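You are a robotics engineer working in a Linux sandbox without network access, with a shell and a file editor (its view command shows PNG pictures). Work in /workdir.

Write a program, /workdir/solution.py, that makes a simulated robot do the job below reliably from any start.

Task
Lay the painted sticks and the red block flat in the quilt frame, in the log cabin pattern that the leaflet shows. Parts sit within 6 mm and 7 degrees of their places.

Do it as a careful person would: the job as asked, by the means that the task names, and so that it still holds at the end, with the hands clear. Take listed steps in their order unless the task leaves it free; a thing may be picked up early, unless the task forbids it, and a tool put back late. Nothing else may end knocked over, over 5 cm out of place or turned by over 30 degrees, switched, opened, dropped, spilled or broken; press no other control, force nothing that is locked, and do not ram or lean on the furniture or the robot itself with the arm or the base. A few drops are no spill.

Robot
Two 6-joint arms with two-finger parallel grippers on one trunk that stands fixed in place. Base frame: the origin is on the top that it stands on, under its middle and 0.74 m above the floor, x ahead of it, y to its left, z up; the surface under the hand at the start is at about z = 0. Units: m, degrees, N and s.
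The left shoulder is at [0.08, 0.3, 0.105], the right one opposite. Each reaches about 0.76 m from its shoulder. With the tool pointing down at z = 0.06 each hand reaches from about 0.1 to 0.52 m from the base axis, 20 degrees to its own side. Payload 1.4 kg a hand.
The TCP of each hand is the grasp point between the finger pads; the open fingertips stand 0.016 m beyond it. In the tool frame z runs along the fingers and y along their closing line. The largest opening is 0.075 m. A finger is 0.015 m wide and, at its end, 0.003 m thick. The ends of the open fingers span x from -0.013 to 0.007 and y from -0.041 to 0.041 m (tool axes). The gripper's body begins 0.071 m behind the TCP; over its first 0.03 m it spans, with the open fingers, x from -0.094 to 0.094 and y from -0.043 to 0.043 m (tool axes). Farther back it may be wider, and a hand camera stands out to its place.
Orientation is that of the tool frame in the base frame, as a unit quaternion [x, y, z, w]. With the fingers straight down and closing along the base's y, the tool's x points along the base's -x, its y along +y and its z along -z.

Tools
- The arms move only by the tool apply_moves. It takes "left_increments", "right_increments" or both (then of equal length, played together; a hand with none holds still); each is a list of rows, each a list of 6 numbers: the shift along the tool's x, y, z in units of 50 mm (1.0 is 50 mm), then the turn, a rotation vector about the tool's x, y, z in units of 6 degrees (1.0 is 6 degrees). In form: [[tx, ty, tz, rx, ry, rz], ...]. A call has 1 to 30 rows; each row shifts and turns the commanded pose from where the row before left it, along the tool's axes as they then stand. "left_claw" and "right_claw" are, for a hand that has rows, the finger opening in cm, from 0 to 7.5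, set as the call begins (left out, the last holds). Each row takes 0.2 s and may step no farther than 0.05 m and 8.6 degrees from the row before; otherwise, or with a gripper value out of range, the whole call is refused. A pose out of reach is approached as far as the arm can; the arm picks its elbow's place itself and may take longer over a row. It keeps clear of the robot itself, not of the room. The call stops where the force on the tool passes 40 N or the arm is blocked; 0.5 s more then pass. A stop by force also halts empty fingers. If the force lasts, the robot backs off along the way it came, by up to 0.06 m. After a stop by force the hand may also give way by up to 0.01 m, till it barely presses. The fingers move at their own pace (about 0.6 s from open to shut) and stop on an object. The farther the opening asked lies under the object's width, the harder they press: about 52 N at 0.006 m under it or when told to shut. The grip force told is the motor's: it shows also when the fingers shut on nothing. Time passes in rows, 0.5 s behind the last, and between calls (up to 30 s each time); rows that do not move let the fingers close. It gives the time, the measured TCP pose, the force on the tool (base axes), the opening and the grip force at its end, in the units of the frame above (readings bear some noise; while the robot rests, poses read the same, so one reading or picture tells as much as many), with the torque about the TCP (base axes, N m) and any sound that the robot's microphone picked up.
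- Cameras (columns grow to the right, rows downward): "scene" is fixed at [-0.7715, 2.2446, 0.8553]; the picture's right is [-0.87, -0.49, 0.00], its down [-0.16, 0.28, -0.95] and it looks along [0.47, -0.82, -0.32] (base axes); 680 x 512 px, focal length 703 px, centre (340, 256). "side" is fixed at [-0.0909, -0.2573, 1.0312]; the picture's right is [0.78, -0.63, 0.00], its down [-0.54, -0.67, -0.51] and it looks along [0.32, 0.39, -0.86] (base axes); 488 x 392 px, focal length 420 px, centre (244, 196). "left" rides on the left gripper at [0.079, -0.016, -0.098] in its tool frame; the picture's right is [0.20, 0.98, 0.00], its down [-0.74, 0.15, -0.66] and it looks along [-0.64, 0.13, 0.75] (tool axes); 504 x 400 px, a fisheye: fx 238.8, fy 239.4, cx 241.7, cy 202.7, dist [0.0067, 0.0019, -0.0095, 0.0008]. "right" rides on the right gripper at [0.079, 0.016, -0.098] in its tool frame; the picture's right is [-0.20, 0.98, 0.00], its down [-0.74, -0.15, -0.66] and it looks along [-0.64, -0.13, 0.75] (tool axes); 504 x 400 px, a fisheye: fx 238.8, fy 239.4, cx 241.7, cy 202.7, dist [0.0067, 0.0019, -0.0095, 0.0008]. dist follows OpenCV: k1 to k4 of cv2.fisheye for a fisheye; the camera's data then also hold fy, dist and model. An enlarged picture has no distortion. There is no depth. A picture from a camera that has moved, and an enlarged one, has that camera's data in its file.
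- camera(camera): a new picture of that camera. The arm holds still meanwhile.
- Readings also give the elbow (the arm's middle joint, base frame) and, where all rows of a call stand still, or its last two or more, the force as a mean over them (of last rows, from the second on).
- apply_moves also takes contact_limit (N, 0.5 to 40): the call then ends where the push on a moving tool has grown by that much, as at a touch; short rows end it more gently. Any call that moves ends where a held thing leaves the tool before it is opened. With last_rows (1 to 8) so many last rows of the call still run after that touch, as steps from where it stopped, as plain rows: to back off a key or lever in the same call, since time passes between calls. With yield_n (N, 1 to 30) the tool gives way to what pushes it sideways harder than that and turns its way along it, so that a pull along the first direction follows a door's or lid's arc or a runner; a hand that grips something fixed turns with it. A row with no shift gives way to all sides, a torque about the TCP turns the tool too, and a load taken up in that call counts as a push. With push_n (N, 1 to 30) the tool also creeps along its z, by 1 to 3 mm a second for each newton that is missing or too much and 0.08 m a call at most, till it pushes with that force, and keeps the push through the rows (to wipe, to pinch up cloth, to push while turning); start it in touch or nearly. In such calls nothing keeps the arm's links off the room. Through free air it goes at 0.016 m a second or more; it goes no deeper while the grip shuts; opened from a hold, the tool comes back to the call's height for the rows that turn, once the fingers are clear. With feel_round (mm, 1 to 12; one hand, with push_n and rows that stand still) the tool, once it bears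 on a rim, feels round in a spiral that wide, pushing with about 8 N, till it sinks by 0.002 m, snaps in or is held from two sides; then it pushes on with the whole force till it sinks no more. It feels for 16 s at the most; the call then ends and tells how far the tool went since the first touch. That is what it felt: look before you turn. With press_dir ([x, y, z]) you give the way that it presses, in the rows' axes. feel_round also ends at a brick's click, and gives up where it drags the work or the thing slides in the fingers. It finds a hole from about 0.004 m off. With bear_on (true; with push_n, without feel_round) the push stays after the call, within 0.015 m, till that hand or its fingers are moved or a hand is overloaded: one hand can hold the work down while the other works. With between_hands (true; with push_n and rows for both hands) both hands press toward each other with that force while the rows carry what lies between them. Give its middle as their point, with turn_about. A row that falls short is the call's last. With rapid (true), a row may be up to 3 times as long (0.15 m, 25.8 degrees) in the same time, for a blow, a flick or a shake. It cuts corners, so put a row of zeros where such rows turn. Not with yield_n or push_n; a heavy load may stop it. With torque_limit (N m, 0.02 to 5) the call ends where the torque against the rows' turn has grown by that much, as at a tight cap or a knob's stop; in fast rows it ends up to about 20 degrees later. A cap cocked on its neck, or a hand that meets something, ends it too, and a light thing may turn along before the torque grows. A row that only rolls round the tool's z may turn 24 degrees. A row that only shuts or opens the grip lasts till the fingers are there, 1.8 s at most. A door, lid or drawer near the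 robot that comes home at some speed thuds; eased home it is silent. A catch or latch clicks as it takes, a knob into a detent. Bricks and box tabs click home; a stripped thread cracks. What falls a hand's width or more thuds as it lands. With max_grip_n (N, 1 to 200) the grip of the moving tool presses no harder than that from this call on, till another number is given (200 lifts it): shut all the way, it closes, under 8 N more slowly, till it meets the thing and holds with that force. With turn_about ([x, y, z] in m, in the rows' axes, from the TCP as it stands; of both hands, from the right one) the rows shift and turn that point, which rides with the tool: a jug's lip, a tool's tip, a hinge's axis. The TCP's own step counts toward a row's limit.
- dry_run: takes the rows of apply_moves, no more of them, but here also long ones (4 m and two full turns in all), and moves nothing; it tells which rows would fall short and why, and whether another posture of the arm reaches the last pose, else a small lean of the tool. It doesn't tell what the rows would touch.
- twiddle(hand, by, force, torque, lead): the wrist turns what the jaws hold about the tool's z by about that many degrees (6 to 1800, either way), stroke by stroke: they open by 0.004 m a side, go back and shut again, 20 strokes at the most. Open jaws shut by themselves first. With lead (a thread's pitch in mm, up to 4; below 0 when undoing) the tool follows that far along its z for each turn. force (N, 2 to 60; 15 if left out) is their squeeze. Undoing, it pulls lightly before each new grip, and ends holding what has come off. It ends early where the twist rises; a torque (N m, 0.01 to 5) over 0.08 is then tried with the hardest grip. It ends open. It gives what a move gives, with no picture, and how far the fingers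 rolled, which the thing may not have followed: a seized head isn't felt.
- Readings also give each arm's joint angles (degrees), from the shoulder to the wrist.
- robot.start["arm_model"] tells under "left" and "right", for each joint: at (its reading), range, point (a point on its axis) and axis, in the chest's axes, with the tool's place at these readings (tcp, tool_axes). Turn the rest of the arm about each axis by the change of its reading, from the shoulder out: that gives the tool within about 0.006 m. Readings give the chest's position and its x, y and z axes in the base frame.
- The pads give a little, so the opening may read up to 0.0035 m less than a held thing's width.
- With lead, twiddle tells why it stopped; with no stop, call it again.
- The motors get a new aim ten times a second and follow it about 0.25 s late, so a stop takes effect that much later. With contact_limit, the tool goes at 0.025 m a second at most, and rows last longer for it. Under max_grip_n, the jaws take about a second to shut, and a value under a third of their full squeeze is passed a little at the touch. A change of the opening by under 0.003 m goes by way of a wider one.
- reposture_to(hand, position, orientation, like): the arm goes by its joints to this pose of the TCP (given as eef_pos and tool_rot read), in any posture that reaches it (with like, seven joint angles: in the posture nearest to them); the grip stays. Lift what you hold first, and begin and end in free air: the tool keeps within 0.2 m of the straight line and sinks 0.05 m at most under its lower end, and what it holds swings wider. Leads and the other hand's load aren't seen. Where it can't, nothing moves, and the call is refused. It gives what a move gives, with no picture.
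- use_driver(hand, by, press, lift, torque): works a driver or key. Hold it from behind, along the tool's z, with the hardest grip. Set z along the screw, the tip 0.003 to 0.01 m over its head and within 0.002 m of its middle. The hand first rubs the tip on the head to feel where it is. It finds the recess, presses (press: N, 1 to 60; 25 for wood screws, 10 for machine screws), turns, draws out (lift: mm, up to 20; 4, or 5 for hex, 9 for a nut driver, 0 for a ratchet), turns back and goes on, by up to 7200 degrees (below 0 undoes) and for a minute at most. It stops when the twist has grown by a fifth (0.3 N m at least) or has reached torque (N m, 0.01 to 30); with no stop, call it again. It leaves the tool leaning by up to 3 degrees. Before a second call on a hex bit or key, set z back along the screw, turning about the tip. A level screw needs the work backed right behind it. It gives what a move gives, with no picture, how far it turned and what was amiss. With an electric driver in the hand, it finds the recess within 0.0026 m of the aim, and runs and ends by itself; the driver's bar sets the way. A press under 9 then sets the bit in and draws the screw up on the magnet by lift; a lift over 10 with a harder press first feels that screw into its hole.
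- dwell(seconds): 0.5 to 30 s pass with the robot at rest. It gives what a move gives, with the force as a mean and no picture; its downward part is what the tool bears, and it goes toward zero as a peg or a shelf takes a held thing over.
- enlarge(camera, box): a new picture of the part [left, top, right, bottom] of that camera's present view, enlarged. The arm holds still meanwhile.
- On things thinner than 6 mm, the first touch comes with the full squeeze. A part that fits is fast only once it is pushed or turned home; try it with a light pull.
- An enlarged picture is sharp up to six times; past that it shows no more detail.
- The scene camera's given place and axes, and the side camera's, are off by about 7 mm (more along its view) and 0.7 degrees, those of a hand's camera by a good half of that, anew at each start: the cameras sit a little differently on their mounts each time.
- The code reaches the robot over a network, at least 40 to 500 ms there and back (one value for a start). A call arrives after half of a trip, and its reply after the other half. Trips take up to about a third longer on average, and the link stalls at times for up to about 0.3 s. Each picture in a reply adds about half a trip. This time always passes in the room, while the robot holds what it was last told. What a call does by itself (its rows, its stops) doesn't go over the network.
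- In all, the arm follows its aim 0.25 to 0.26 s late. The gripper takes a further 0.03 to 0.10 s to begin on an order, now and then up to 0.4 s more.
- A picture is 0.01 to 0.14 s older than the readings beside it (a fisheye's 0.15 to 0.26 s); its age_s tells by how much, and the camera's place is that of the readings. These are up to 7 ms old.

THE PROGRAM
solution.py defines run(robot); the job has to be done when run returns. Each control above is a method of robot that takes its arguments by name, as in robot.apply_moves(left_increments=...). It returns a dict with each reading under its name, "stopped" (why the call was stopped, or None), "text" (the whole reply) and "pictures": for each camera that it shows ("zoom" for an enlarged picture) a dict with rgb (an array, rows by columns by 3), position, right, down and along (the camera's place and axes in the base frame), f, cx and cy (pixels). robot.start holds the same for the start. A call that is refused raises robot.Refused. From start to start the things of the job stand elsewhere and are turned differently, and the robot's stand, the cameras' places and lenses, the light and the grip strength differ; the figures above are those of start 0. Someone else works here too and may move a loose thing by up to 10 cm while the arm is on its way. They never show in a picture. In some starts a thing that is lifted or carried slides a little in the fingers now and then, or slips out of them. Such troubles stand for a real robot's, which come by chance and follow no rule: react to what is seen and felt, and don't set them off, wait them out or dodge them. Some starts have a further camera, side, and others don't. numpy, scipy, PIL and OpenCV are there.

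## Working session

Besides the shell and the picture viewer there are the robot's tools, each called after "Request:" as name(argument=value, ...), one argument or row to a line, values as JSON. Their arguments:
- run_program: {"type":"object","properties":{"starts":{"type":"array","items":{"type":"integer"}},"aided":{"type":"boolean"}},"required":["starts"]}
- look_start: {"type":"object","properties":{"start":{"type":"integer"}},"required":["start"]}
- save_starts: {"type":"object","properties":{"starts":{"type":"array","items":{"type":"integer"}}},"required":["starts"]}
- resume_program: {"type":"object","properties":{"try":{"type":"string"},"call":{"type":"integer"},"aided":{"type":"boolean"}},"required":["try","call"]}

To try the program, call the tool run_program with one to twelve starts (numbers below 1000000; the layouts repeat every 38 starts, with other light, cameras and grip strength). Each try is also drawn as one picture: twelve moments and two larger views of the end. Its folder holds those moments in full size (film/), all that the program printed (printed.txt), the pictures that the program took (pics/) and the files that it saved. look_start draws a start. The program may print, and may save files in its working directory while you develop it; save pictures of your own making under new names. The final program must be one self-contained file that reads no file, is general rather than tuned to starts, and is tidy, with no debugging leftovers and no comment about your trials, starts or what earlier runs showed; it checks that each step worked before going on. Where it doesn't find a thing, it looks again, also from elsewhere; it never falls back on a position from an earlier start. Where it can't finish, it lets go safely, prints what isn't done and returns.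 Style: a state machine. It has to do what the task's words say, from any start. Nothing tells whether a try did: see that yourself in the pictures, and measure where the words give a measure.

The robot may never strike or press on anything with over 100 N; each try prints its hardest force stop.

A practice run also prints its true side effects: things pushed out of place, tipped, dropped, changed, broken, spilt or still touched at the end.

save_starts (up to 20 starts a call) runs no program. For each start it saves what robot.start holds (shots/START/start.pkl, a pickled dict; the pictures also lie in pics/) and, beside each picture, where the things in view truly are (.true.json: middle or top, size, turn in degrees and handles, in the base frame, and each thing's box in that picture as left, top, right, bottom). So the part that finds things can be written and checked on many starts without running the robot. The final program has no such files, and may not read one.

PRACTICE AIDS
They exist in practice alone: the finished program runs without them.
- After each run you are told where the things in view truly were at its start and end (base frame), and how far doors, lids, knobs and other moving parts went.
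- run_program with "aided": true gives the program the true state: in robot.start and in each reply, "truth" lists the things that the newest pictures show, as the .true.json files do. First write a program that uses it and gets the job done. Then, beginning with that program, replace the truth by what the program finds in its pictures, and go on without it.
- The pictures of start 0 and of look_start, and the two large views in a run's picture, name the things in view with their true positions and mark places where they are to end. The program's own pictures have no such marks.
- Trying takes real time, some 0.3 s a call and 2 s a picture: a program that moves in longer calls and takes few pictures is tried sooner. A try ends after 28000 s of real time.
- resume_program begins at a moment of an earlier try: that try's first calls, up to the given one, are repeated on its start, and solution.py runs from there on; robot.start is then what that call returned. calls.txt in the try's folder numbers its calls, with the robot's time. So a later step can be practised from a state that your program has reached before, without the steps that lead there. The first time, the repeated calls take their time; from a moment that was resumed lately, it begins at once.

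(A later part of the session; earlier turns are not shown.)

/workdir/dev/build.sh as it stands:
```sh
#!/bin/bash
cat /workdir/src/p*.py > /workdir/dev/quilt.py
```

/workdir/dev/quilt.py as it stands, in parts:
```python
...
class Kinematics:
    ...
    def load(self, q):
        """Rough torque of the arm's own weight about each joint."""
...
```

Request:
run_program(
  starts=[0,1,2,7,11,12,14,18,22,28,33,37],
  aided=true,
)

```text
start 0: the program ran to its end; ended at 101 s after 130 calls; force stops 2, the hardest at 52 N; side effects: none; picture: runs/008_start0/film.png
truly, at the start (base frame, m): quilt frame middle [0.278, 0.299, 0.01], turned 15.0 degrees; red block middle [0.662, 0.561, 0.009], turned -133.0 degrees; short yellow stick middle [0.645, 0.752, 0.009], turned 139.0 degrees; long yellow stick middle [0.462, 0.353, 0.009], turned 122.0 degrees; short teal stick middle [0.152, -0.077, 0.009], turned 176.0 degrees; long teal stick middle [0.494, 0.282, 0.009], turned 160.0 degrees; short pink stick middle [0.281, 0.514, 0.014], turned 106.0 degrees; long pink stick middle [0.114, 0.531, 0.009], turned 40.0 degrees; short purple stick middle [0.239, -0.082, 0.014], turned 33.0 degrees; long purple stick middle [0.367, -0.149, 0.009], turned -176.0 degrees; short beige stick middle [0.507, 0.845, 0.009], turned -14.0 degrees; long beige stick middle [0.441, 0.529, 0.014], turned -33.0 degrees; short blue stick middle [0.122, 0.043, 0.009], turned -106.0 degrees; long blue stick middle [0.41, -0.07, 0.014], turned 0.0 degrees; short white stick middle [0.29, 0.685, 0.014], turned 0.0 degrees; long white stick middle [0.277, 0.619, 0.014], turned 175.0 degrees
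truly, at the end (base frame, m): quilt frame middle [0.278, 0.299, 0.01], turned 15.0 degrees; red block middle [0.662, 0.561, 0.009], turned -133.0 degrees; short yellow stick middle [0.645, 0.752, 0.009], turned 139.0 degrees; long yellow stick middle [0.462, 0.353, 0.009], turned 122.0 degrees; short teal stick middle [0.152, -0.077, 0.009], turned 176.0 degrees; long teal stick middle [0.494, 0.282, 0.009], turned 160.0 degrees; short pink stick middle [0.281, 0.514, 0.014], turned 106.0 degrees; long pink stick middle [0.114, 0.531, 0.009], turned 40.0 degrees; short purple stick middle [0.239, -0.082, 0.014], turned 33.0 degrees; long purple stick middle [0.367, -0.149, 0.009], turned -176.0 degrees; short beige stick middle [0.507, 0.845, 0.009], turned -14.0 degrees; long beige stick middle [0.441, 0.529, 0.014], turned -33.0 degrees; short blue stick middle [0.122, 0.043, 0.009], turned -106.0 degrees; long blue stick middle [0.41, -0.07, 0.014], turned 0.0 degrees; short white stick middle [0.29, 0.685, 0.014], turned 0.0 degrees; long white stick middle [0.277, 0.619, 0.014], turned 175.0 degrees
195 16:00:59

start 1: the program ran to its end; ended at 116 s after 98 calls; force stops 0; side effects: none; picture: runs/008_start1/film.png
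truly, at the start (base frame, m): quilt frame middle [0.213, 0.009, 0.01], turned 94.0 degrees; red block middle [0.117, 0.205, 0.009], turned -154.0 degrees; short yellow stick middle [0.38, 0.125, 0.009], turned 66.0 degrees; long yellow stick middle [0.589, 0.42, 0.009], turned -167.0 degrees; short teal stick middle [0.133, -0.233, 0.009], turned 130.0 degrees; long teal stick middle [0.482, 0.085, 0.009], turned 132.0 degrees; short pink stick middle [0.334, 0.51, 0.009], turned -14.0 degrees; long pink stick middle [0.284, 0.267, 0.014], turned -100.0 degrees; short purple stick middle [0.249, -0.271, 0.014], turned -169.0 degrees; long purple stick middle [0.384, -0.065, 0.009], turned 113.0 degrees; short beige stick middle [0.272, 0.335, 0.014], turned 0.0 degrees; long beige stick middle [0.439, 0.209, 0.014], turned -156.0 degrees; short blue stick middle [0.3, -0.17, 0.014], turned 1.0 degrees; long blue stick middle [0.41, -0.37, 0.014], turned 0.0 degrees; short white stick middle [0.29, 0.385, 0.014], turned 0.0 degrees; long white stick middle [0.401, 0.285, 0.014], turned 0.0 degrees
truly, at the end (base frame, m): quilt frame middle [0.213, 0.009, 0.01], turned 94.0 degrees; red block middle [0.117, 0.205, 0.009], turned -154.0 degrees; short yellow stick middle [0.38, 0.125, 0.009], turned 66.0 degrees; long yellow stick middle [0.589, 0.42, 0.009], turned -167.0 degrees; short teal stick middle [0.133, -0.233, 0.009], turned 130.0 degrees; long teal stick middle [0.482, 0.085, 0.009], turned 132.0 degrees; short pink stick middle [0.334, 0.51, 0.009], turned -14.0 degrees; long pink stick middle [0.284, 0.267, 0.014], turned -100.0 degrees; short purple stick middle [0.249, -0.271, 0.014], turned -169.0 degrees; long purple stick middle [0.384,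 -0.065, 0.009], turned 113.0 degrees; short beige stick middle [0.272, 0.335, 0.014], turned 0.0 degrees; long beige stick middle [0.439, 0.209, 0.014], turned -156.0 degrees; short blue stick middle [0.3, -0.17, 0.014], turned 1.0 degrees; long blue stick middle [0.41, -0.37, 0.014], turned 0.0 degrees; short white stick middle [0.29, 0.385, 0.014], turned 0.0 degrees; long white stick middle [0.401, 0.285, 0.014], turned 0.0 degrees
198 16:01:32

start 2: the program ran to its end; ended at 80 s after 70 calls; force stops 0; side effects: none; picture: runs/008_start2/film.png
truly, at the start (base frame, m): quilt frame middle [0.368, 0.24, 0.01], turned 167.0 degrees; red block middle [0.568, 0.566, 0.009], turned 169.0 degrees; short yellow stick middle [0.223, 0.736, 0.009], turned 173.0 degrees; long yellow stick middle [0.347, 0.756, 0.009], turned 79.0 degrees; short teal stick middle [0.299, -0.139, 0.014], turned 92.0 degrees; long teal stick middle [0.446, 0.03, 0.014], turned 0.0 degrees; short pink stick middle [0.182, 0.258, 0.009], turned 83.0 degrees; long pink stick middle [0.317, 0.637, 0.014], turned 151.0 degrees; short purple stick middle [0.114, 0.088, 0.009], turned 89.0 degrees; long purple stick middle [0.428, -0.02, 0.014], turned 0.0 degrees; short beige stick middle [0.315, 0.575, 0.014], turned 174.0 degrees; long beige stick middle [0.419, 0.485, 0.014], turned 0.0 degrees; short blue stick middle [0.431, -0.198, 0.009], turned 0.0 degrees; long blue stick middle [0.41, -0.12, 0.014], turned 0.0 degrees; short white stick middle [0.124, 0.53, 0.009], turned 109.0 degrees; long white stick middle [0.401, 0.535, 0.014], turned 0.0 degrees
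truly, at the end (base frame, m): quilt frame middle [0.341, 0.252, 0.01], turned 167.0 degrees; red block middle [0.568, 0.566, 0.009], turned 169.0 degrees; short yellow stick middle [0.223, 0.736, 0.009], turned 173.0 degrees; long yellow stick middle [0.347, 0.756, 0.009], turned 79.0 degrees; short teal stick middle [0.299, -0.139, 0.014], turned 92.0 degrees; long teal stick middle [0.446, 0.03, 0.014], turned 0.0 degrees; short pink stick middle [0.182, 0.258, 0.009], turned 83.0 degrees; long pink stick middle [0.317, 0.637, 0.014], turned 151.0 degrees; short purple stick middle [0.114, 0.088, 0.009], turned 89.0 degrees; long purple stick middle [0.428, -0.02, 0.014], turned 0.0 degrees; short beige stick middle [0.315, 0.575, 0.014], turned 174.0 degrees; long beige stick middle [0.419, 0.485, 0.014], turned 0.0 degrees; short blue stick middle [0.431, -0.198, 0.009], turned 0.0 degrees; long blue stick middle [0.41, -0.12, 0.014], turned 0.0 degrees; short white stick middle [0.124, 0.53, 0.009], turned 109.0 degrees; long white stick middle [0.401, 0.535, 0.014], turned 0.0 degrees
170 16:00:04

start 7: the program ran to its end; ended at 112 s after 98 calls; force stops 0; side effects: none; picture: runs/008_start7/film.png
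truly, at the start (base frame, m): quilt frame middle [0.33, -0.121, 0.01], turned -95.0 degrees; red block middle [0.606, 0.2, 0.009], turned -41.0 degrees; short yellow stick middle [0.114, 0.026, 0.009], turned 31.0 degrees; long yellow stick middle [0.603, 0.297, 0.009], turned 118.0 degrees; short teal stick middle [0.176, -0.355, 0.009], turned -88.0 degrees; long teal stick middle [0.446, -0.32, 0.014], turned 0.0 degrees; short pink stick middle [0.392, 0.388, 0.009], turned -6.0 degrees; long pink stick middle [0.308, 0.029, 0.009], turned -6.0 degrees; short purple stick middle [0.263, -0.47, 0.014], turned 0.0 degrees; long purple stick middle [0.333, -0.327, 0.014], turned 0.0 degrees; short beige stick middle [0.258, 0.176, 0.014], turned 71.0 degrees; long beige stick middle [0.419, 0.135, 0.014], turned 0.0 degrees; short blue stick middle [0.281, -0.37, 0.014], turned 0.0 degrees; long blue stick middle [0.41, -0.47, 0.014], turned 0.0 degrees; short white stick middle [0.29, 0.285, 0.014], turned 0.0 degrees; long white stick middle [0.495, -0.057, 0.009], turned -101.0 degrees
truly, at the end (base frame, m): quilt frame middle [0.33, -0.121, 0.01], turned -95.0 degrees; red block middle [0.606, 0.2, 0.009], turned -41.0 degrees; short yellow stick middle [0.114, 0.026, 0.009], turned 31.0 degrees; long yellow stick middle [0.603, 0.297, 0.009], turned 118.0 degrees; short teal stick middle [0.176, -0.355, 0.009], turned -88.0 degrees; long teal stick middle [0.446, -0.32, 0.014], turned 0.0 degrees; short pink stick middle [0.392, 0.388, 0.009], turned -6.0 degrees; long pink stick middle [0.308, 0.029, 0.009], turned -6.0 degrees; short purple stick middle [0.263, -0.47, 0.014], turned 0.0 degrees; long purple stick middle [0.333, -0.327, 0.014],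 turned 0.0 degrees; short beige stick middle [0.282, 0.11, 0.014], turned 67.0 degrees; long beige stick middle [0.419, 0.135, 0.014], turned 0.0 degrees; short blue stick middle [0.281, -0.37, 0.014], turned 0.0 degrees; long blue stick middle [0.41, -0.47, 0.014], turned 0.0 degrees; short white stick middle [0.29, 0.285, 0.014], turned 0.0 degrees; long white stick middle [0.495, -0.057, 0.009], turned -101.0 degrees
200 16:01:05

start 11: the program ran to its end; ended at 97 s after 98 calls; force stops 1, the hardest at 40 N; side effects: none; picture: runs/008_start11/film.png
truly, at the start (base frame, m): quilt frame middle [0.311, 0.288, 0.01], turned -88.0 degrees; red block middle [0.48, 0.294, 0.009], turned -173.0 degrees; short yellow stick middle [0.149, 0.392, 0.009], turned 133.0 degrees; long yellow stick middle [0.39, 0.524, 0.014], turned 88.0 degrees; short teal stick middle [0.142, 0.112, 0.009], turned -154.0 degrees; long teal stick middle [0.483, 0.199, 0.009], turned -176.0 degrees; short pink stick middle [0.321, 0.614, 0.014], turned 121.0 degrees; long pink stick middle [0.425, 0.513, 0.014], turned 85.0 degrees; short purple stick middle [0.252, -0.099, 0.014], turned 148.0 degrees; long purple stick middle [0.445, 0.086, 0.014], turned 86.0 degrees; short beige stick middle [0.073, 0.493, 0.009], turned 92.0 degrees; long beige stick middle [0.611, 0.62, 0.009], turned 79.0 degrees; short blue stick middle [0.291, 0.03, 0.014], turned 2.0 degrees; long blue stick middle [0.419, -0.1, 0.014], turned 172.0 degrees; short white stick middle [0.591, 0.767, 0.009], turned 20.0 degrees; long white stick middle [0.282, 0.799, 0.009], turned 15.0 degrees
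truly, at the end (base frame, m): quilt frame middle [0.303, 0.317, 0.01], turned -88.0 degrees; red block middle [0.48, 0.294, 0.009], turned -173.0 degrees; short yellow stick middle [0.149, 0.392, 0.009], turned 133.0 degrees; long yellow stick middle [0.39, 0.524, 0.014], turned 88.0 degrees; short teal stick middle [0.142, 0.112, 0.009], turned -154.0 degrees; long teal stick middle [0.483, 0.199, 0.009], turned -176.0 degrees; short pink stick middle [0.321, 0.614, 0.014], turned 121.0 degrees; long pink stick middle [0.425, 0.513, 0.014], turned 85.0 degrees; short purple stick middle [0.252, -0.099, 0.014], turned 148.0 degrees; long purple stick middle [0.445, 0.086, 0.014], turned 86.0 degrees; short beige stick middle [0.073, 0.493, 0.009], turned 92.0 degrees; long beige stick middle [0.611, 0.62, 0.009], turned 79.0 degrees; short blue stick middle [0.291, 0.03, 0.014], turned 2.0 degrees; long blue stick middle [0.419, -0.1, 0.014], turned 172.0 degrees; short white stick middle [0.591, 0.767, 0.009], turned 20.0 degrees; long white stick middle [0.282, 0.799, 0.009], turned 15.0 degrees
187 16:01:18

start 12: the program ran to its end; ended at 73 s after 70 calls; force stops 2, the hardest at 40 N; side effects: none; picture: runs/008_start12/film.png
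truly, at the start (base frame, m): quilt frame middle [0.278, 0.277, 0.01], turned 4.0 degrees; red block middle [0.399, 0.637, 0.014], turned -160.0 degrees; short yellow stick middle [0.118, 0.381, 0.009], turned 57.0 degrees; long yellow stick middle [0.32, 0.684, 0.014], turned -133.0 degrees; short teal stick middle [0.119, 0.142, 0.009], turned -160.0 degrees; long teal stick middle [0.52, 0.028, 0.009], turned -92.0 degrees; short pink stick middle [0.601, 0.591, 0.009], turned -51.0 degrees; long pink stick middle [0.668, 0.711, 0.009], turned 91.0 degrees; short purple stick middle [0.269, -0.041, 0.014], turned 93.0 degrees; long purple stick middle [0.428, 0.03, 0.014], turned 0.0 degrees; short beige stick middle [0.272, 0.635, 0.014], turned 0.0 degrees; long beige stick middle [0.419, 0.535, 0.014], turned 0.0 degrees; short blue stick middle [0.144, -0.077, 0.009], turned 96.0 degrees; long blue stick middle [0.41, -0.07, 0.014], turned 0.0 degrees; short white stick middle [0.118, 0.549, 0.009], turned 102.0 degrees; long white stick middle [0.453, 0.638, 0.014], turned -86.0 degrees
truly, at the end (base frame, m): quilt frame middle [0.278, 0.277, 0.01], turned 4.0 degrees; red block middle [0.399, 0.637, 0.014], turned -160.0 degrees; short yellow stick middle [0.118, 0.381, 0.009], turned 57.0 degrees; long yellow stick middle [0.32, 0.684, 0.014], turned -133.0 degrees; short teal stick middle [0.119, 0.142, 0.009], turned -160.0 degrees; long teal stick middle [0.52, 0.028, 0.009], turned -92.0 degrees; short pink stick middle [0.601, 0.591, 0.009], turned -51.0 degrees; long pink stick middle [0.668, 0.711, 0.009], turned 91.0 degrees; short purple stick middle [0.269, -0.041, 0.014], turned 93.0 degrees; long purple stick middle [0.428, 0.03,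 0.014], turned 0.0 degrees; short beige stick middle [0.272, 0.635, 0.014], turned 0.0 degrees; long beige stick middle [0.419, 0.535, 0.014], turned 0.0 degrees; short blue stick middle [0.144, -0.077, 0.009], turned 96.0 degrees; long blue stick middle [0.41, -0.07, 0.014], turned 0.0 degrees; short white stick middle [0.118, 0.549, 0.009], turned 102.0 degrees; long white stick middle [0.453, 0.638, 0.014], turned -86.0 degrees
158 16:00:52

start 14: the program ran to its end; ended at 98 s after 70 calls; force stops 0; side effects: none; picture: runs/008_start14/film.png
truly, at the start (base frame, m): quilt frame middle [0.313, 0.083, 0.01], turned -95.0 degrees; red block middle [0.379, 0.38, 0.014], turned 18.0 degrees; short yellow stick middle [0.146, 0.271, 0.009], turned -61.0 degrees; long yellow stick middle [0.384, 0.232, 0.009], turned -171.0 degrees; short teal stick middle [0.331, -0.18, 0.014], turned 166.0 degrees; long teal stick middle [0.48, -0.105, 0.014], turned -76.0 degrees; short pink stick middle [0.455, 0.492, 0.014], turned 177.0 degrees; long pink stick middle [0.554, 0.55, 0.009], turned -92.0 degrees; short purple stick middle [0.273, -0.374, 0.009], turned -139.0 degrees; long purple stick middle [0.525, -0.213, 0.009], turned 90.0 degrees; short beige stick middle [0.247, 0.409, 0.014], turned -95.0 degrees; long beige stick middle [0.485, 0.154, 0.009], turned -124.0 degrees; short blue stick middle [0.089, -0.096, 0.009], turned 116.0 degrees; long blue stick middle [0.41, -0.27, 0.014], turned 0.0 degrees; short white stick middle [0.29, 0.485, 0.014], turned 0.0 degrees; long white stick middle [0.313, 0.539, 0.009], turned -180.0 degrees
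truly, at the end (base frame, m): quilt frame middle [0.313, 0.083, 0.01], turned -95.0 degrees; red block middle [0.379, 0.38, 0.014], turned 18.0 degrees; short yellow stick middle [0.146, 0.271, 0.009], turned -61.0 degrees; long yellow stick middle [0.384, 0.232, 0.009], turned -171.0 degrees; short teal stick middle [0.331, -0.18, 0.014], turned 166.0 degrees; long teal stick middle [0.48, -0.105, 0.014], turned -76.0 degrees; short pink stick middle [0.455, 0.492, 0.014], turned 177.0 degrees; long pink stick middle [0.554, 0.55, 0.009], turned -92.0 degrees; short purple stick middle [0.273, -0.374, 0.009], turned -139.0 degrees; long purple stick middle [0.525, -0.213, 0.009], turned 90.0 degrees; short beige stick middle [0.247, 0.409, 0.014], turned -95.0 degrees; long beige stick middle [0.485, 0.154, 0.009], turned -124.0 degrees; short blue stick middle [0.089, -0.096, 0.009], turned 116.0 degrees; long blue stick middle [0.41, -0.27, 0.014], turned 0.0 degrees; short white stick middle [0.29, 0.485, 0.014], turned 0.0 degrees; long white stick middle [0.313, 0.539, 0.009], turned -180.0 degrees
173 16:00:39

start 18: the program ran to its end; ended at 93 s after 70 calls; force stops 2, the hardest at 40 N; side effects: none; picture: runs/008_start18/film.png
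truly, at the start (base frame, m): quilt frame middle [0.327, 0.287, 0.01], turned -90.0 degrees; red block middle [0.271, 0.477, 0.014], turned 136.0 degrees; short yellow stick middle [0.37, 0.506, 0.014], turned -156.0 degrees; long yellow stick middle [0.431, 0.548, 0.014], turned -49.0 degrees; short teal stick middle [0.153, -0.011, 0.009], turned 165.0 degrees; long teal stick middle [0.528, 0.021, 0.009], turned 75.0 degrees; short pink stick middle [0.167, 0.32, 0.009], turned 1.0 degrees; long pink stick middle [0.533, 0.827, 0.009], turned -159.0 degrees; short purple stick middle [0.306, -0.087, 0.014], turned -33.0 degrees; long purple stick middle [0.428, 0.03, 0.014], turned 0.0 degrees; short beige stick middle [0.306, 0.64, 0.014], turned 2.0 degrees; long beige stick middle [0.597, 0.656, 0.009], turned 69.0 degrees; short blue stick middle [0.15, 0.186, 0.009], turned -68.0 degrees; long blue stick middle [0.452, -0.148, 0.009], turned -180.0 degrees; short white stick middle [0.29, 0.685, 0.014], turned 0.0 degrees; long white stick middle [0.117, 0.452, 0.009], turned -56.0 degrees
truly, at the end (base frame, m): quilt frame middle [0.327, 0.287, 0.01], turned -90.0 degrees; red block middle [0.271, 0.477, 0.014], turned 136.0 degrees; short yellow stick middle [0.37, 0.506, 0.014], turned -156.0 degrees; long yellow stick middle [0.431, 0.548, 0.014], turned -49.0 degrees; short teal stick middle [0.153, -0.011, 0.009], turned 165.0 degrees; long teal stick middle [0.528, 0.021, 0.009], turned 75.0 degrees; short pink stick middle [0.167, 0.32, 0.009], turned 1.0 degrees; long pink stick middle [0.533, 0.827, 0.009], turned -159.0 degrees; short purple stick middle [0.306, -0.087, 0.014], turned -33.0 degrees; long purple stick middle [0.428, 0.03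, 0.014], turned 0.0 degrees; short beige stick middle [0.306, 0.64, 0.014], turned 2.0 degrees; long beige stick middle [0.597, 0.656, 0.009], turned 69.0 degrees; short blue stick middle [0.15, 0.186, 0.009], turned -68.0 degrees; long blue stick middle [0.452, -0.148, 0.009], turned -180.0 degrees; short white stick middle [0.29, 0.685, 0.014], turned 0.0 degrees; long white stick middle [0.117, 0.452, 0.009], turned -56.0 degrees
174 16:00:36

start 22: the program ran to its end; ended at 84 s after 70 calls; force stops 0; side effects: none; picture: runs/008_start22/film.png
truly, at the start (base frame, m): quilt frame middle [0.302, 0.223, 0.01], turned -88.0 degrees; red block middle [0.098, 0.454, 0.009], turned -51.0 degrees; short yellow stick middle [0.301, 0.494, 0.014], turned 159.0 degrees; long yellow stick middle [0.523, 0.518, 0.009], turned 80.0 degrees; short teal stick middle [0.323, 0.068, 0.014], turned -13.0 degrees; long teal stick middle [0.244, 0.062, 0.014], turned 179.0 degrees; short pink stick middle [0.218, 0.481, 0.014], turned 61.0 degrees; long pink stick middle [0.378, 0.475, 0.014], turned -62.0 degrees; short purple stick middle [0.252, -0.231, 0.009], turned 44.0 degrees; long purple stick middle [0.484, 0.036, 0.014], turned 80.0 degrees; short beige stick middle [0.147, 0.203, 0.009], turned -83.0 degrees; long beige stick middle [0.63, 0.581, 0.009], turned -3.0 degrees; short blue stick middle [0.108, 0.069, 0.009], turned 110.0 degrees; long blue stick middle [0.41, -0.12, 0.014], turned 0.0 degrees; short white stick middle [0.312, 0.631, 0.014], turned 161.0 degrees; long white stick middle [0.269, 0.748, 0.009], turned 8.0 degrees
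truly, at the end (base frame, m): quilt frame middle [0.302, 0.223, 0.01], turned -88.0 degrees; red block middle [0.098, 0.454, 0.009], turned -51.0 degrees; short yellow stick middle [0.301, 0.494, 0.014], turned 159.0 degrees; long yellow stick middle [0.523, 0.518, 0.009], turned 80.0 degrees; short teal stick middle [0.323, 0.068, 0.014], turned -13.0 degrees; long teal stick middle [0.244, 0.062, 0.014], turned 179.0 degrees; short pink stick middle [0.218, 0.481, 0.014], turned 61.0 degrees; long pink stick middle [0.378, 0.475, 0.014], turned -62.0 degrees; short purple stick middle [0.252, -0.231, 0.009], turned 44.0 degrees; long purple stick middle [0.484, 0.036, 0.014], turned 80.0 degrees; short beige stick middle [0.147, 0.203, 0.009], turned -83.0 degrees; long beige stick middle [0.63, 0.581, 0.009], turned -3.0 degrees; short blue stick middle [0.108, 0.069, 0.009], turned 110.0 degrees; long blue stick middle [0.41, -0.12, 0.014], turned 0.0 degrees; short white stick middle [0.312, 0.631, 0.014], turned 161.0 degrees; long white stick middle [0.269, 0.748, 0.009], turned 8.0 degrees
174 16:00:08

start 28: the program ran to its end; ended at 73 s after 70 calls; force stops 0; side effects: none; picture: runs/008_start28/film.png
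truly, at the start (base frame, m): quilt frame middle [0.327, 0.186, 0.01], turned -92.0 degrees; red block middle [0.352, 0.539, 0.014], turned 15.0 degrees; short yellow stick middle [0.139, 0.339, 0.009], turned 134.0 degrees; long yellow stick middle [0.23, 0.414, 0.014], turned -145.0 degrees; short teal stick middle [0.447, 0.001, 0.014], turned -178.0 degrees; long teal stick middle [0.463, 0.223, 0.009], turned 89.0 degrees; short pink stick middle [0.152, 0.252, 0.009], turned -3.0 degrees; long pink stick middle [0.517, 0.662, 0.009], turned -168.0 degrees; short purple stick middle [0.142, -0.087, 0.009], turned -88.0 degrees; long purple stick middle [0.435, -0.08, 0.014], turned 1.0 degrees; short beige stick middle [0.33, 0.67, 0.009], turned 13.0 degrees; long beige stick middle [0.297, 0.452, 0.014], turned 89.0 degrees; short blue stick middle [0.288, -0.082, 0.014], turned 1.0 degrees; long blue stick middle [0.396, -0.174, 0.014], turned -142.0 degrees; short white stick middle [0.63, 0.663, 0.009], turned 107.0 degrees; long white stick middle [0.323, 0.325, 0.009], turned 0.0 degrees
truly, at the end (base frame, m): quilt frame middle [0.327, 0.186, 0.01], turned -92.0 degrees; red block middle [0.352, 0.539, 0.014], turned 15.0 degrees; short yellow stick middle [0.139, 0.339, 0.009], turned 134.0 degrees; long yellow stick middle [0.23, 0.414, 0.014], turned -145.0 degrees; short teal stick middle [0.447, 0.001, 0.014], turned -178.0 degrees; long teal stick middle [0.463, 0.223, 0.009], turned 89.0 degrees; short pink stick middle [0.152, 0.252, 0.009], turned -3.0 degrees; long pink stick middle [0.517, 0.662, 0.009], turned -168.0 degrees; short purple stick middle [0.142, -0.087, 0.009], turned -88.0 degrees; long purple stick middle [0.435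, -0.08, 0.014], turned 1.0 degrees; short beige stick middle [0.33, 0.67, 0.009], turned 13.0 degrees; long beige stick middle [0.297, 0.452, 0.014], turned 89.0 degrees; short blue stick middle [0.288, -0.082, 0.014], turned 1.0 degrees; long blue stick middle [0.396, -0.174, 0.014], turned -142.0 degrees; short white stick middle [0.63, 0.663, 0.009], turned 107.0 degrees; long white stick middle [0.323, 0.325, 0.009], turned 0.0 degrees
157 15:59:52

start 33: the program ran to its end; ended at 140 s after 98 calls; force stops 1, the hardest at 40 N; side effects: none; picture: runs/008_start33/film.png
truly, at the start (base frame, m): quilt frame middle [0.359, 0.29, 0.01], turned -92.0 degrees; red block middle [0.259, 0.636, 0.014], turned -55.0 degrees; short yellow stick middle [0.126, 0.633, 0.009], turned 11.0 degrees; long yellow stick middle [0.608, 0.664, 0.009], turned -151.0 degrees; short teal stick middle [0.521, 0.017, 0.009], turned -88.0 degrees; long teal stick middle [0.45, -0.164, 0.009], turned 145.0 degrees; short pink stick middle [0.152, 0.4, 0.009], turned -110.0 degrees; long pink stick middle [0.444, 0.788, 0.009], turned -10.0 degrees; short purple stick middle [0.343, -0.157, 0.009], turned -14.0 degrees; long purple stick middle [0.344, 0.105, 0.014], turned -21.0 degrees; short beige stick middle [0.261, 0.507, 0.014], turned -96.0 degrees; long beige stick middle [0.116, 0.524, 0.009], turned -102.0 degrees; short blue stick middle [0.269, 0.042, 0.014], turned 0.0 degrees; long blue stick middle [0.31, -0.074, 0.014], turned -13.0 degrees; short white stick middle [0.405, 0.522, 0.014], turned 4.0 degrees; long white stick middle [0.401, 0.585, 0.014], turned 0.0 degrees
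truly, at the end (base frame, m): quilt frame middle [0.359, 0.29, 0.01], turned -92.0 degrees; red block middle [0.259, 0.636, 0.014], turned -55.0 degrees; short yellow stick middle [0.126, 0.633, 0.009], turned 11.0 degrees; long yellow stick middle [0.608, 0.664, 0.009], turned -151.0 degrees; short teal stick middle [0.521, 0.017, 0.009], turned -88.0 degrees; long teal stick middle [0.45, -0.164, 0.009], turned 145.0 degrees; short pink stick middle [0.152, 0.4, 0.009], turned -110.0 degrees; long pink stick middle [0.444, 0.788, 0.009], turned -10.0 degrees; short purple stick middle [0.343, -0.157, 0.009], turned -14.0 degrees; long purple stick middle [0.344, 0.105, 0.014], turned -21.0 degrees; short beige stick middle [0.261, 0.507, 0.014], turned -96.0 degrees; long beige stick middle [0.116, 0.524, 0.009], turned -102.0 degrees; short blue stick middle [0.269, 0.042, 0.014], turned 0.0 degrees; long blue stick middle [0.31, -0.074, 0.014], turned -13.0 degrees; short white stick middle [0.405, 0.522, 0.014], turned 4.0 degrees; long white stick middle [0.401, 0.585, 0.014], turned 0.0 degrees
219 16:01:52

start 37: the program ran to its end; ended at 101 s after 98 calls; force stops 2, the hardest at 40 N; side effects: none; picture: runs/008_start37/film.png
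truly, at the start (base frame, m): quilt frame middle [0.329, 0.302, 0.01], turned -95.0 degrees; red block middle [0.53, 0.556, 0.009], turned 8.0 degrees; short yellow stick middle [0.147, 0.488, 0.009], turned -179.0 degrees; long yellow stick middle [0.641, 0.677, 0.009], turned 163.0 degrees; short teal stick middle [0.118, 0.178, 0.009], turned 71.0 degrees; long teal stick middle [0.455, -0.083, 0.014], turned -5.0 degrees; short pink stick middle [0.135, 0.415, 0.009], turned -64.0 degrees; long pink stick middle [0.37, 0.791, 0.009], turned 15.0 degrees; short purple stick middle [0.26, -0.084, 0.014], turned -3.0 degrees; long purple stick middle [0.422, 0.16, 0.009], turned -1.0 degrees; short beige stick middle [0.24, 0.53, 0.014], turned 52.0 degrees; long beige stick middle [0.419, 0.535, 0.014], turned 0.0 degrees; short blue stick middle [0.284, 0.015, 0.014], turned -3.0 degrees; long blue stick middle [0.394, -0.122, 0.014], turned 172.0 degrees; short white stick middle [0.466, 0.872, 0.009], turned 156.0 degrees; long white stick middle [0.416, 0.691, 0.014], turned 5.0 degrees
truly, at the end (base frame, m): quilt frame middle [0.329, 0.302, 0.01], turned -95.0 degrees; red block middle [0.53, 0.556, 0.009], turned 8.0 degrees; short yellow stick middle [0.147, 0.488, 0.009], turned -179.0 degrees; long yellow stick middle [0.641, 0.677, 0.009], turned 163.0 degrees; short teal stick middle [0.118, 0.178, 0.009], turned 71.0 degrees; long teal stick middle [0.455, -0.083, 0.014], turned -5.0 degrees; short pink stick middle [0.135, 0.415, 0.009], turned -64.0 degrees; long pink stick middle [0.37, 0.791, 0.009], turned 15.0 degrees; short purple stick middle [0.26, -0.084, 0.014], turned -3.0 degrees; long purple stick middle [0.422, 0.16, 0.009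], turned -1.0 degrees; short beige stick middle [0.24, 0.53, 0.014], turned 52.0 degrees; long beige stick middle [0.419, 0.535, 0.014], turned 0.0 degrees; short blue stick middle [0.284, 0.015, 0.014], turned -3.0 degrees; long blue stick middle [0.394, -0.122, 0.014], turned 172.0 degrees; short white stick middle [0.466, 0.872, 0.009], turned 156.0 degrees; long white stick middle [0.416, 0.691, 0.014], turned 5.0 degrees
195 16:00:30
```

```bash
cd /workdir
cd dev; cat > t7.py <<'E'
import pickle,glob,numpy as np
np.set_printoptions(precision=1,suppress=True,linewidth=170)
for s in (0,11,12,18,33,37,2):
    D=pickle.load(open(f'../runs/008_start{s}/log.pkl','rb'))['log'];k=0
    for i,L in enumerate(D):
        if 'note' in L:
            n=L['note']
            if n[0]=='dry':
                if s==0 and n[4]>0 and 'short' in n[5] and n[2]!=-35: print(n[1:5],n[5].split('(')[-1][:70] if n[1]>.11 else '')
            elif n[0]=='reposture':
                if s==0: print(n)
            elif k<2: k+=1;print(s,i,n[0],n[1],n[2],n[3])
print([L['note'][1:5] for L in pickle.load(open(f'../runs/008_start0/log.pkl','rb'))['log'] if 'note' in L and L['note'][0]=='dry' and 'short' not in L['note'][5]])
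E
python3 t7.py
```

```text
('reposture', 0.9, array([-0.,  0., -0., -0.,  0., -0.]))
('reposture', 1.9, array([ 0.,  0., -0., -0., -0.,  0.]))
0 2 right [-60.    4.8  87.   88.2  -0.   -0. ] [ 46.   14.  -18.4   2.2 -10.3  -4.6] stopped in row 5 (right hand): the arm was blocked (forearm on something outside); the commanded pose is now the measured one
(0.08, 0, 0, 25) 
(0.08, 0, 50, 23) 
(0.08, 0, 80, 20) 
(0.08, 0, 100, 17) 
(0.08, -20, 0, 22) 
(0.08, -20, 50, 20) 
(0.08, -20, 80, 17) 
(0.08, -20, 100, 14) 
(0.1, 0, 0, 28) 
(0.1, 0, 50, 26) 
(0.1, 0, 80, 24) 
(0.1, 0, 100, 21) 
(0.1, -20, 0, 22) 
(0.1, -20, 80, 18) 
(0.1, -20, 100, 16) 
(0.12, 0, 0, 31)  body; short by 0.006 m and 1.0 degrees; no clear posture reaches the 
(0.12, 0, 80, 27) s body; short by 0.012 m and 3.0 degrees; no clear posture reaches the
(0.12, 0, 100, 24) 's body; short by 0.016 m and 5.0 degrees; no clear posture reaches th
(0.14, 0, 0, 32) 's body; short by 0.028 m and 4.0 degrees; no clear posture reaches th
0 79 right [-80.7   0.3  89.4  90.3   0.  -80.7] [ 66.5  17.  -18.8  -0.3 -12.4  35.7] stopped in row 7 (right hand): the force on the tool passed its limit at 40 N (the readings are from after the stop); the commanded pose is now the measured one
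11 2 right [-60.    4.8  87.1  88.2  -0.   -0. ] [ 44.2  10.6 -13.7  -2.8 -11.9  -6.6] stopped in row 7 (right hand): the arm was blocked (forearm on something outside); the commanded pose is now the measured one
11 20 right [-80.7   0.3  89.5  90.2   0.  -80.7] [ 64.8  14.3 -15.1  -5.1 -13.3  36.8] stopped in row 7 (right hand): the force on the tool passed its limit at 40 N (the readings are from after the stop); the commanded pose is now the measured one
12 2 right [-60.    4.8  86.9  88.3  -0.   -0. ] [ 43.7  10.1 -14.1  -2.4 -14.8  -8.3] stopped in row 6 (right hand): the force on the tool passed its limit at 40 N (the readings are from after the stop); the commanded pose is now the measured one
12 19 right [-80.7   0.3  89.4  90.3   0.  -80.7] [ 64.5  14.1 -15.9  -4.3 -14.6  30.8] stopped in row 7 (right hand): the force on the tool passed its limit at 40 N (the readings are from after the stop); the commanded pose is now the measured one
18 2 right [-60.    4.8  87.1  88.2  -0.   -0. ] [ 43.8  11.1 -14.2  -2.  -12.7  -6.8] stopped in row 6 (right hand): the force on the tool passed its limit at 40 N (the readings are from after the stop); the commanded pose is now the measured one
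18 19 right [-80.7   0.3  89.5  90.3   0.  -80.7] [ 64.4  14.4 -14.9  -4.8 -16.   35.2] stopped in row 7 (right hand): the force on the tool passed its limit at 40 N (the readings are from after the stop); the commanded pose is now the measured one
33 2 right [-60.    4.8  87.   88.2   0.    0. ] [ 44.5  12.5 -16.1   0.7 -12.5  -6.2] stopped in row 6 (right hand): the arm was blocked (forearm on something outside); the commanded pose is now the measured one
33 20 right [-80.7   0.3  89.4  90.3   0.  -80.7] [ 65.   15.8 -16.9  -1.6 -14.9  38.9] stopped in row 7 (right hand): the force on the tool passed its limit at 40 N (the readings are from after the stop); the commanded pose is now the measured one
37 2 right [-60.    4.8  87.1  88.2   0.    0. ] [ 45.4  12.1 -15.7  -0.6 -11.9  -6.2] stopped in row 6 (right hand): the force on the tool passed its limit at 40 N (the readings are from after the stop); the commanded pose is now the measured one
37 20 right [-80.7   0.3  89.5  90.2   0.  -80.7] [ 65.8  15.  -16.4  -1.7 -16.9  35.7] stopped in row 7 (right hand): the force on the tool passed its limit at 40 N (the readings are from after the stop); the commanded pose is now the measured one
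2 2 right [-60.    4.8  87.   88.2  -0.   -0. ] [ 37.4   8.5 -11.4  -0.6  -9.4  -4.7] stopped in row 7 (right hand): the arm was blocked (forearm on something outside); the commanded pose is now the measured one
2 19 right [-80.7   0.3  89.4  90.3   0.  -80.7] [ 57.9  12.  -12.2  -4.   -9.7  24.8] stopped in row 8 (right hand): the arm was blocked (forearm on something outside); the commanded pose is now the measured one
[(0.08, -35, 50, 16), (0.1, -20, 50, 21), (0.1, -35, 0, 16), (0.1, -35, 50, 15), (0.1, -35, 80, 13), (0.1, -35, 100, 10), (0.12, 0, 50, 29), (0.12, -20, 0, 22), (0.12, -20, 50, 21), (0.12, -20, 80, 19), (0.12, -20, 100, 17), (0.12, -35, 0, 15), (0.12, -35, 50, 14), (0.12, -35, 80, 12), (0.12, -35, 100, 10), (0.14, 0, 50, 31), (0.14, 0, 80, 29), (0.14, 0, 100, 27), (0.14, -20, 0, 22), (0.14, -20, 50, 21), (0.14, -20, 80, 19), (0.14, -20, 100, 18), (0.14, -35, 0, 14), (0.14, -35, 50, 13), (0.14, -35, 80, 11), (0.14, -35, 100, 9), (0.17, 0, 0, 34), (0.17, 0, 50, 33), (0.17, 0, 80, 32), (0.17, 0, 100, 31), (0.17, -20, 0, 21), (0.17, -20, 50, 20), (0.17, -20, 80, 19), (0.17, -20, 100, 18), (0.17, -35, 0, 11), (0.17, -35, 50, 10), (0.17, -35, 80, 9), (0.17, -35, 100, 8)]
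```

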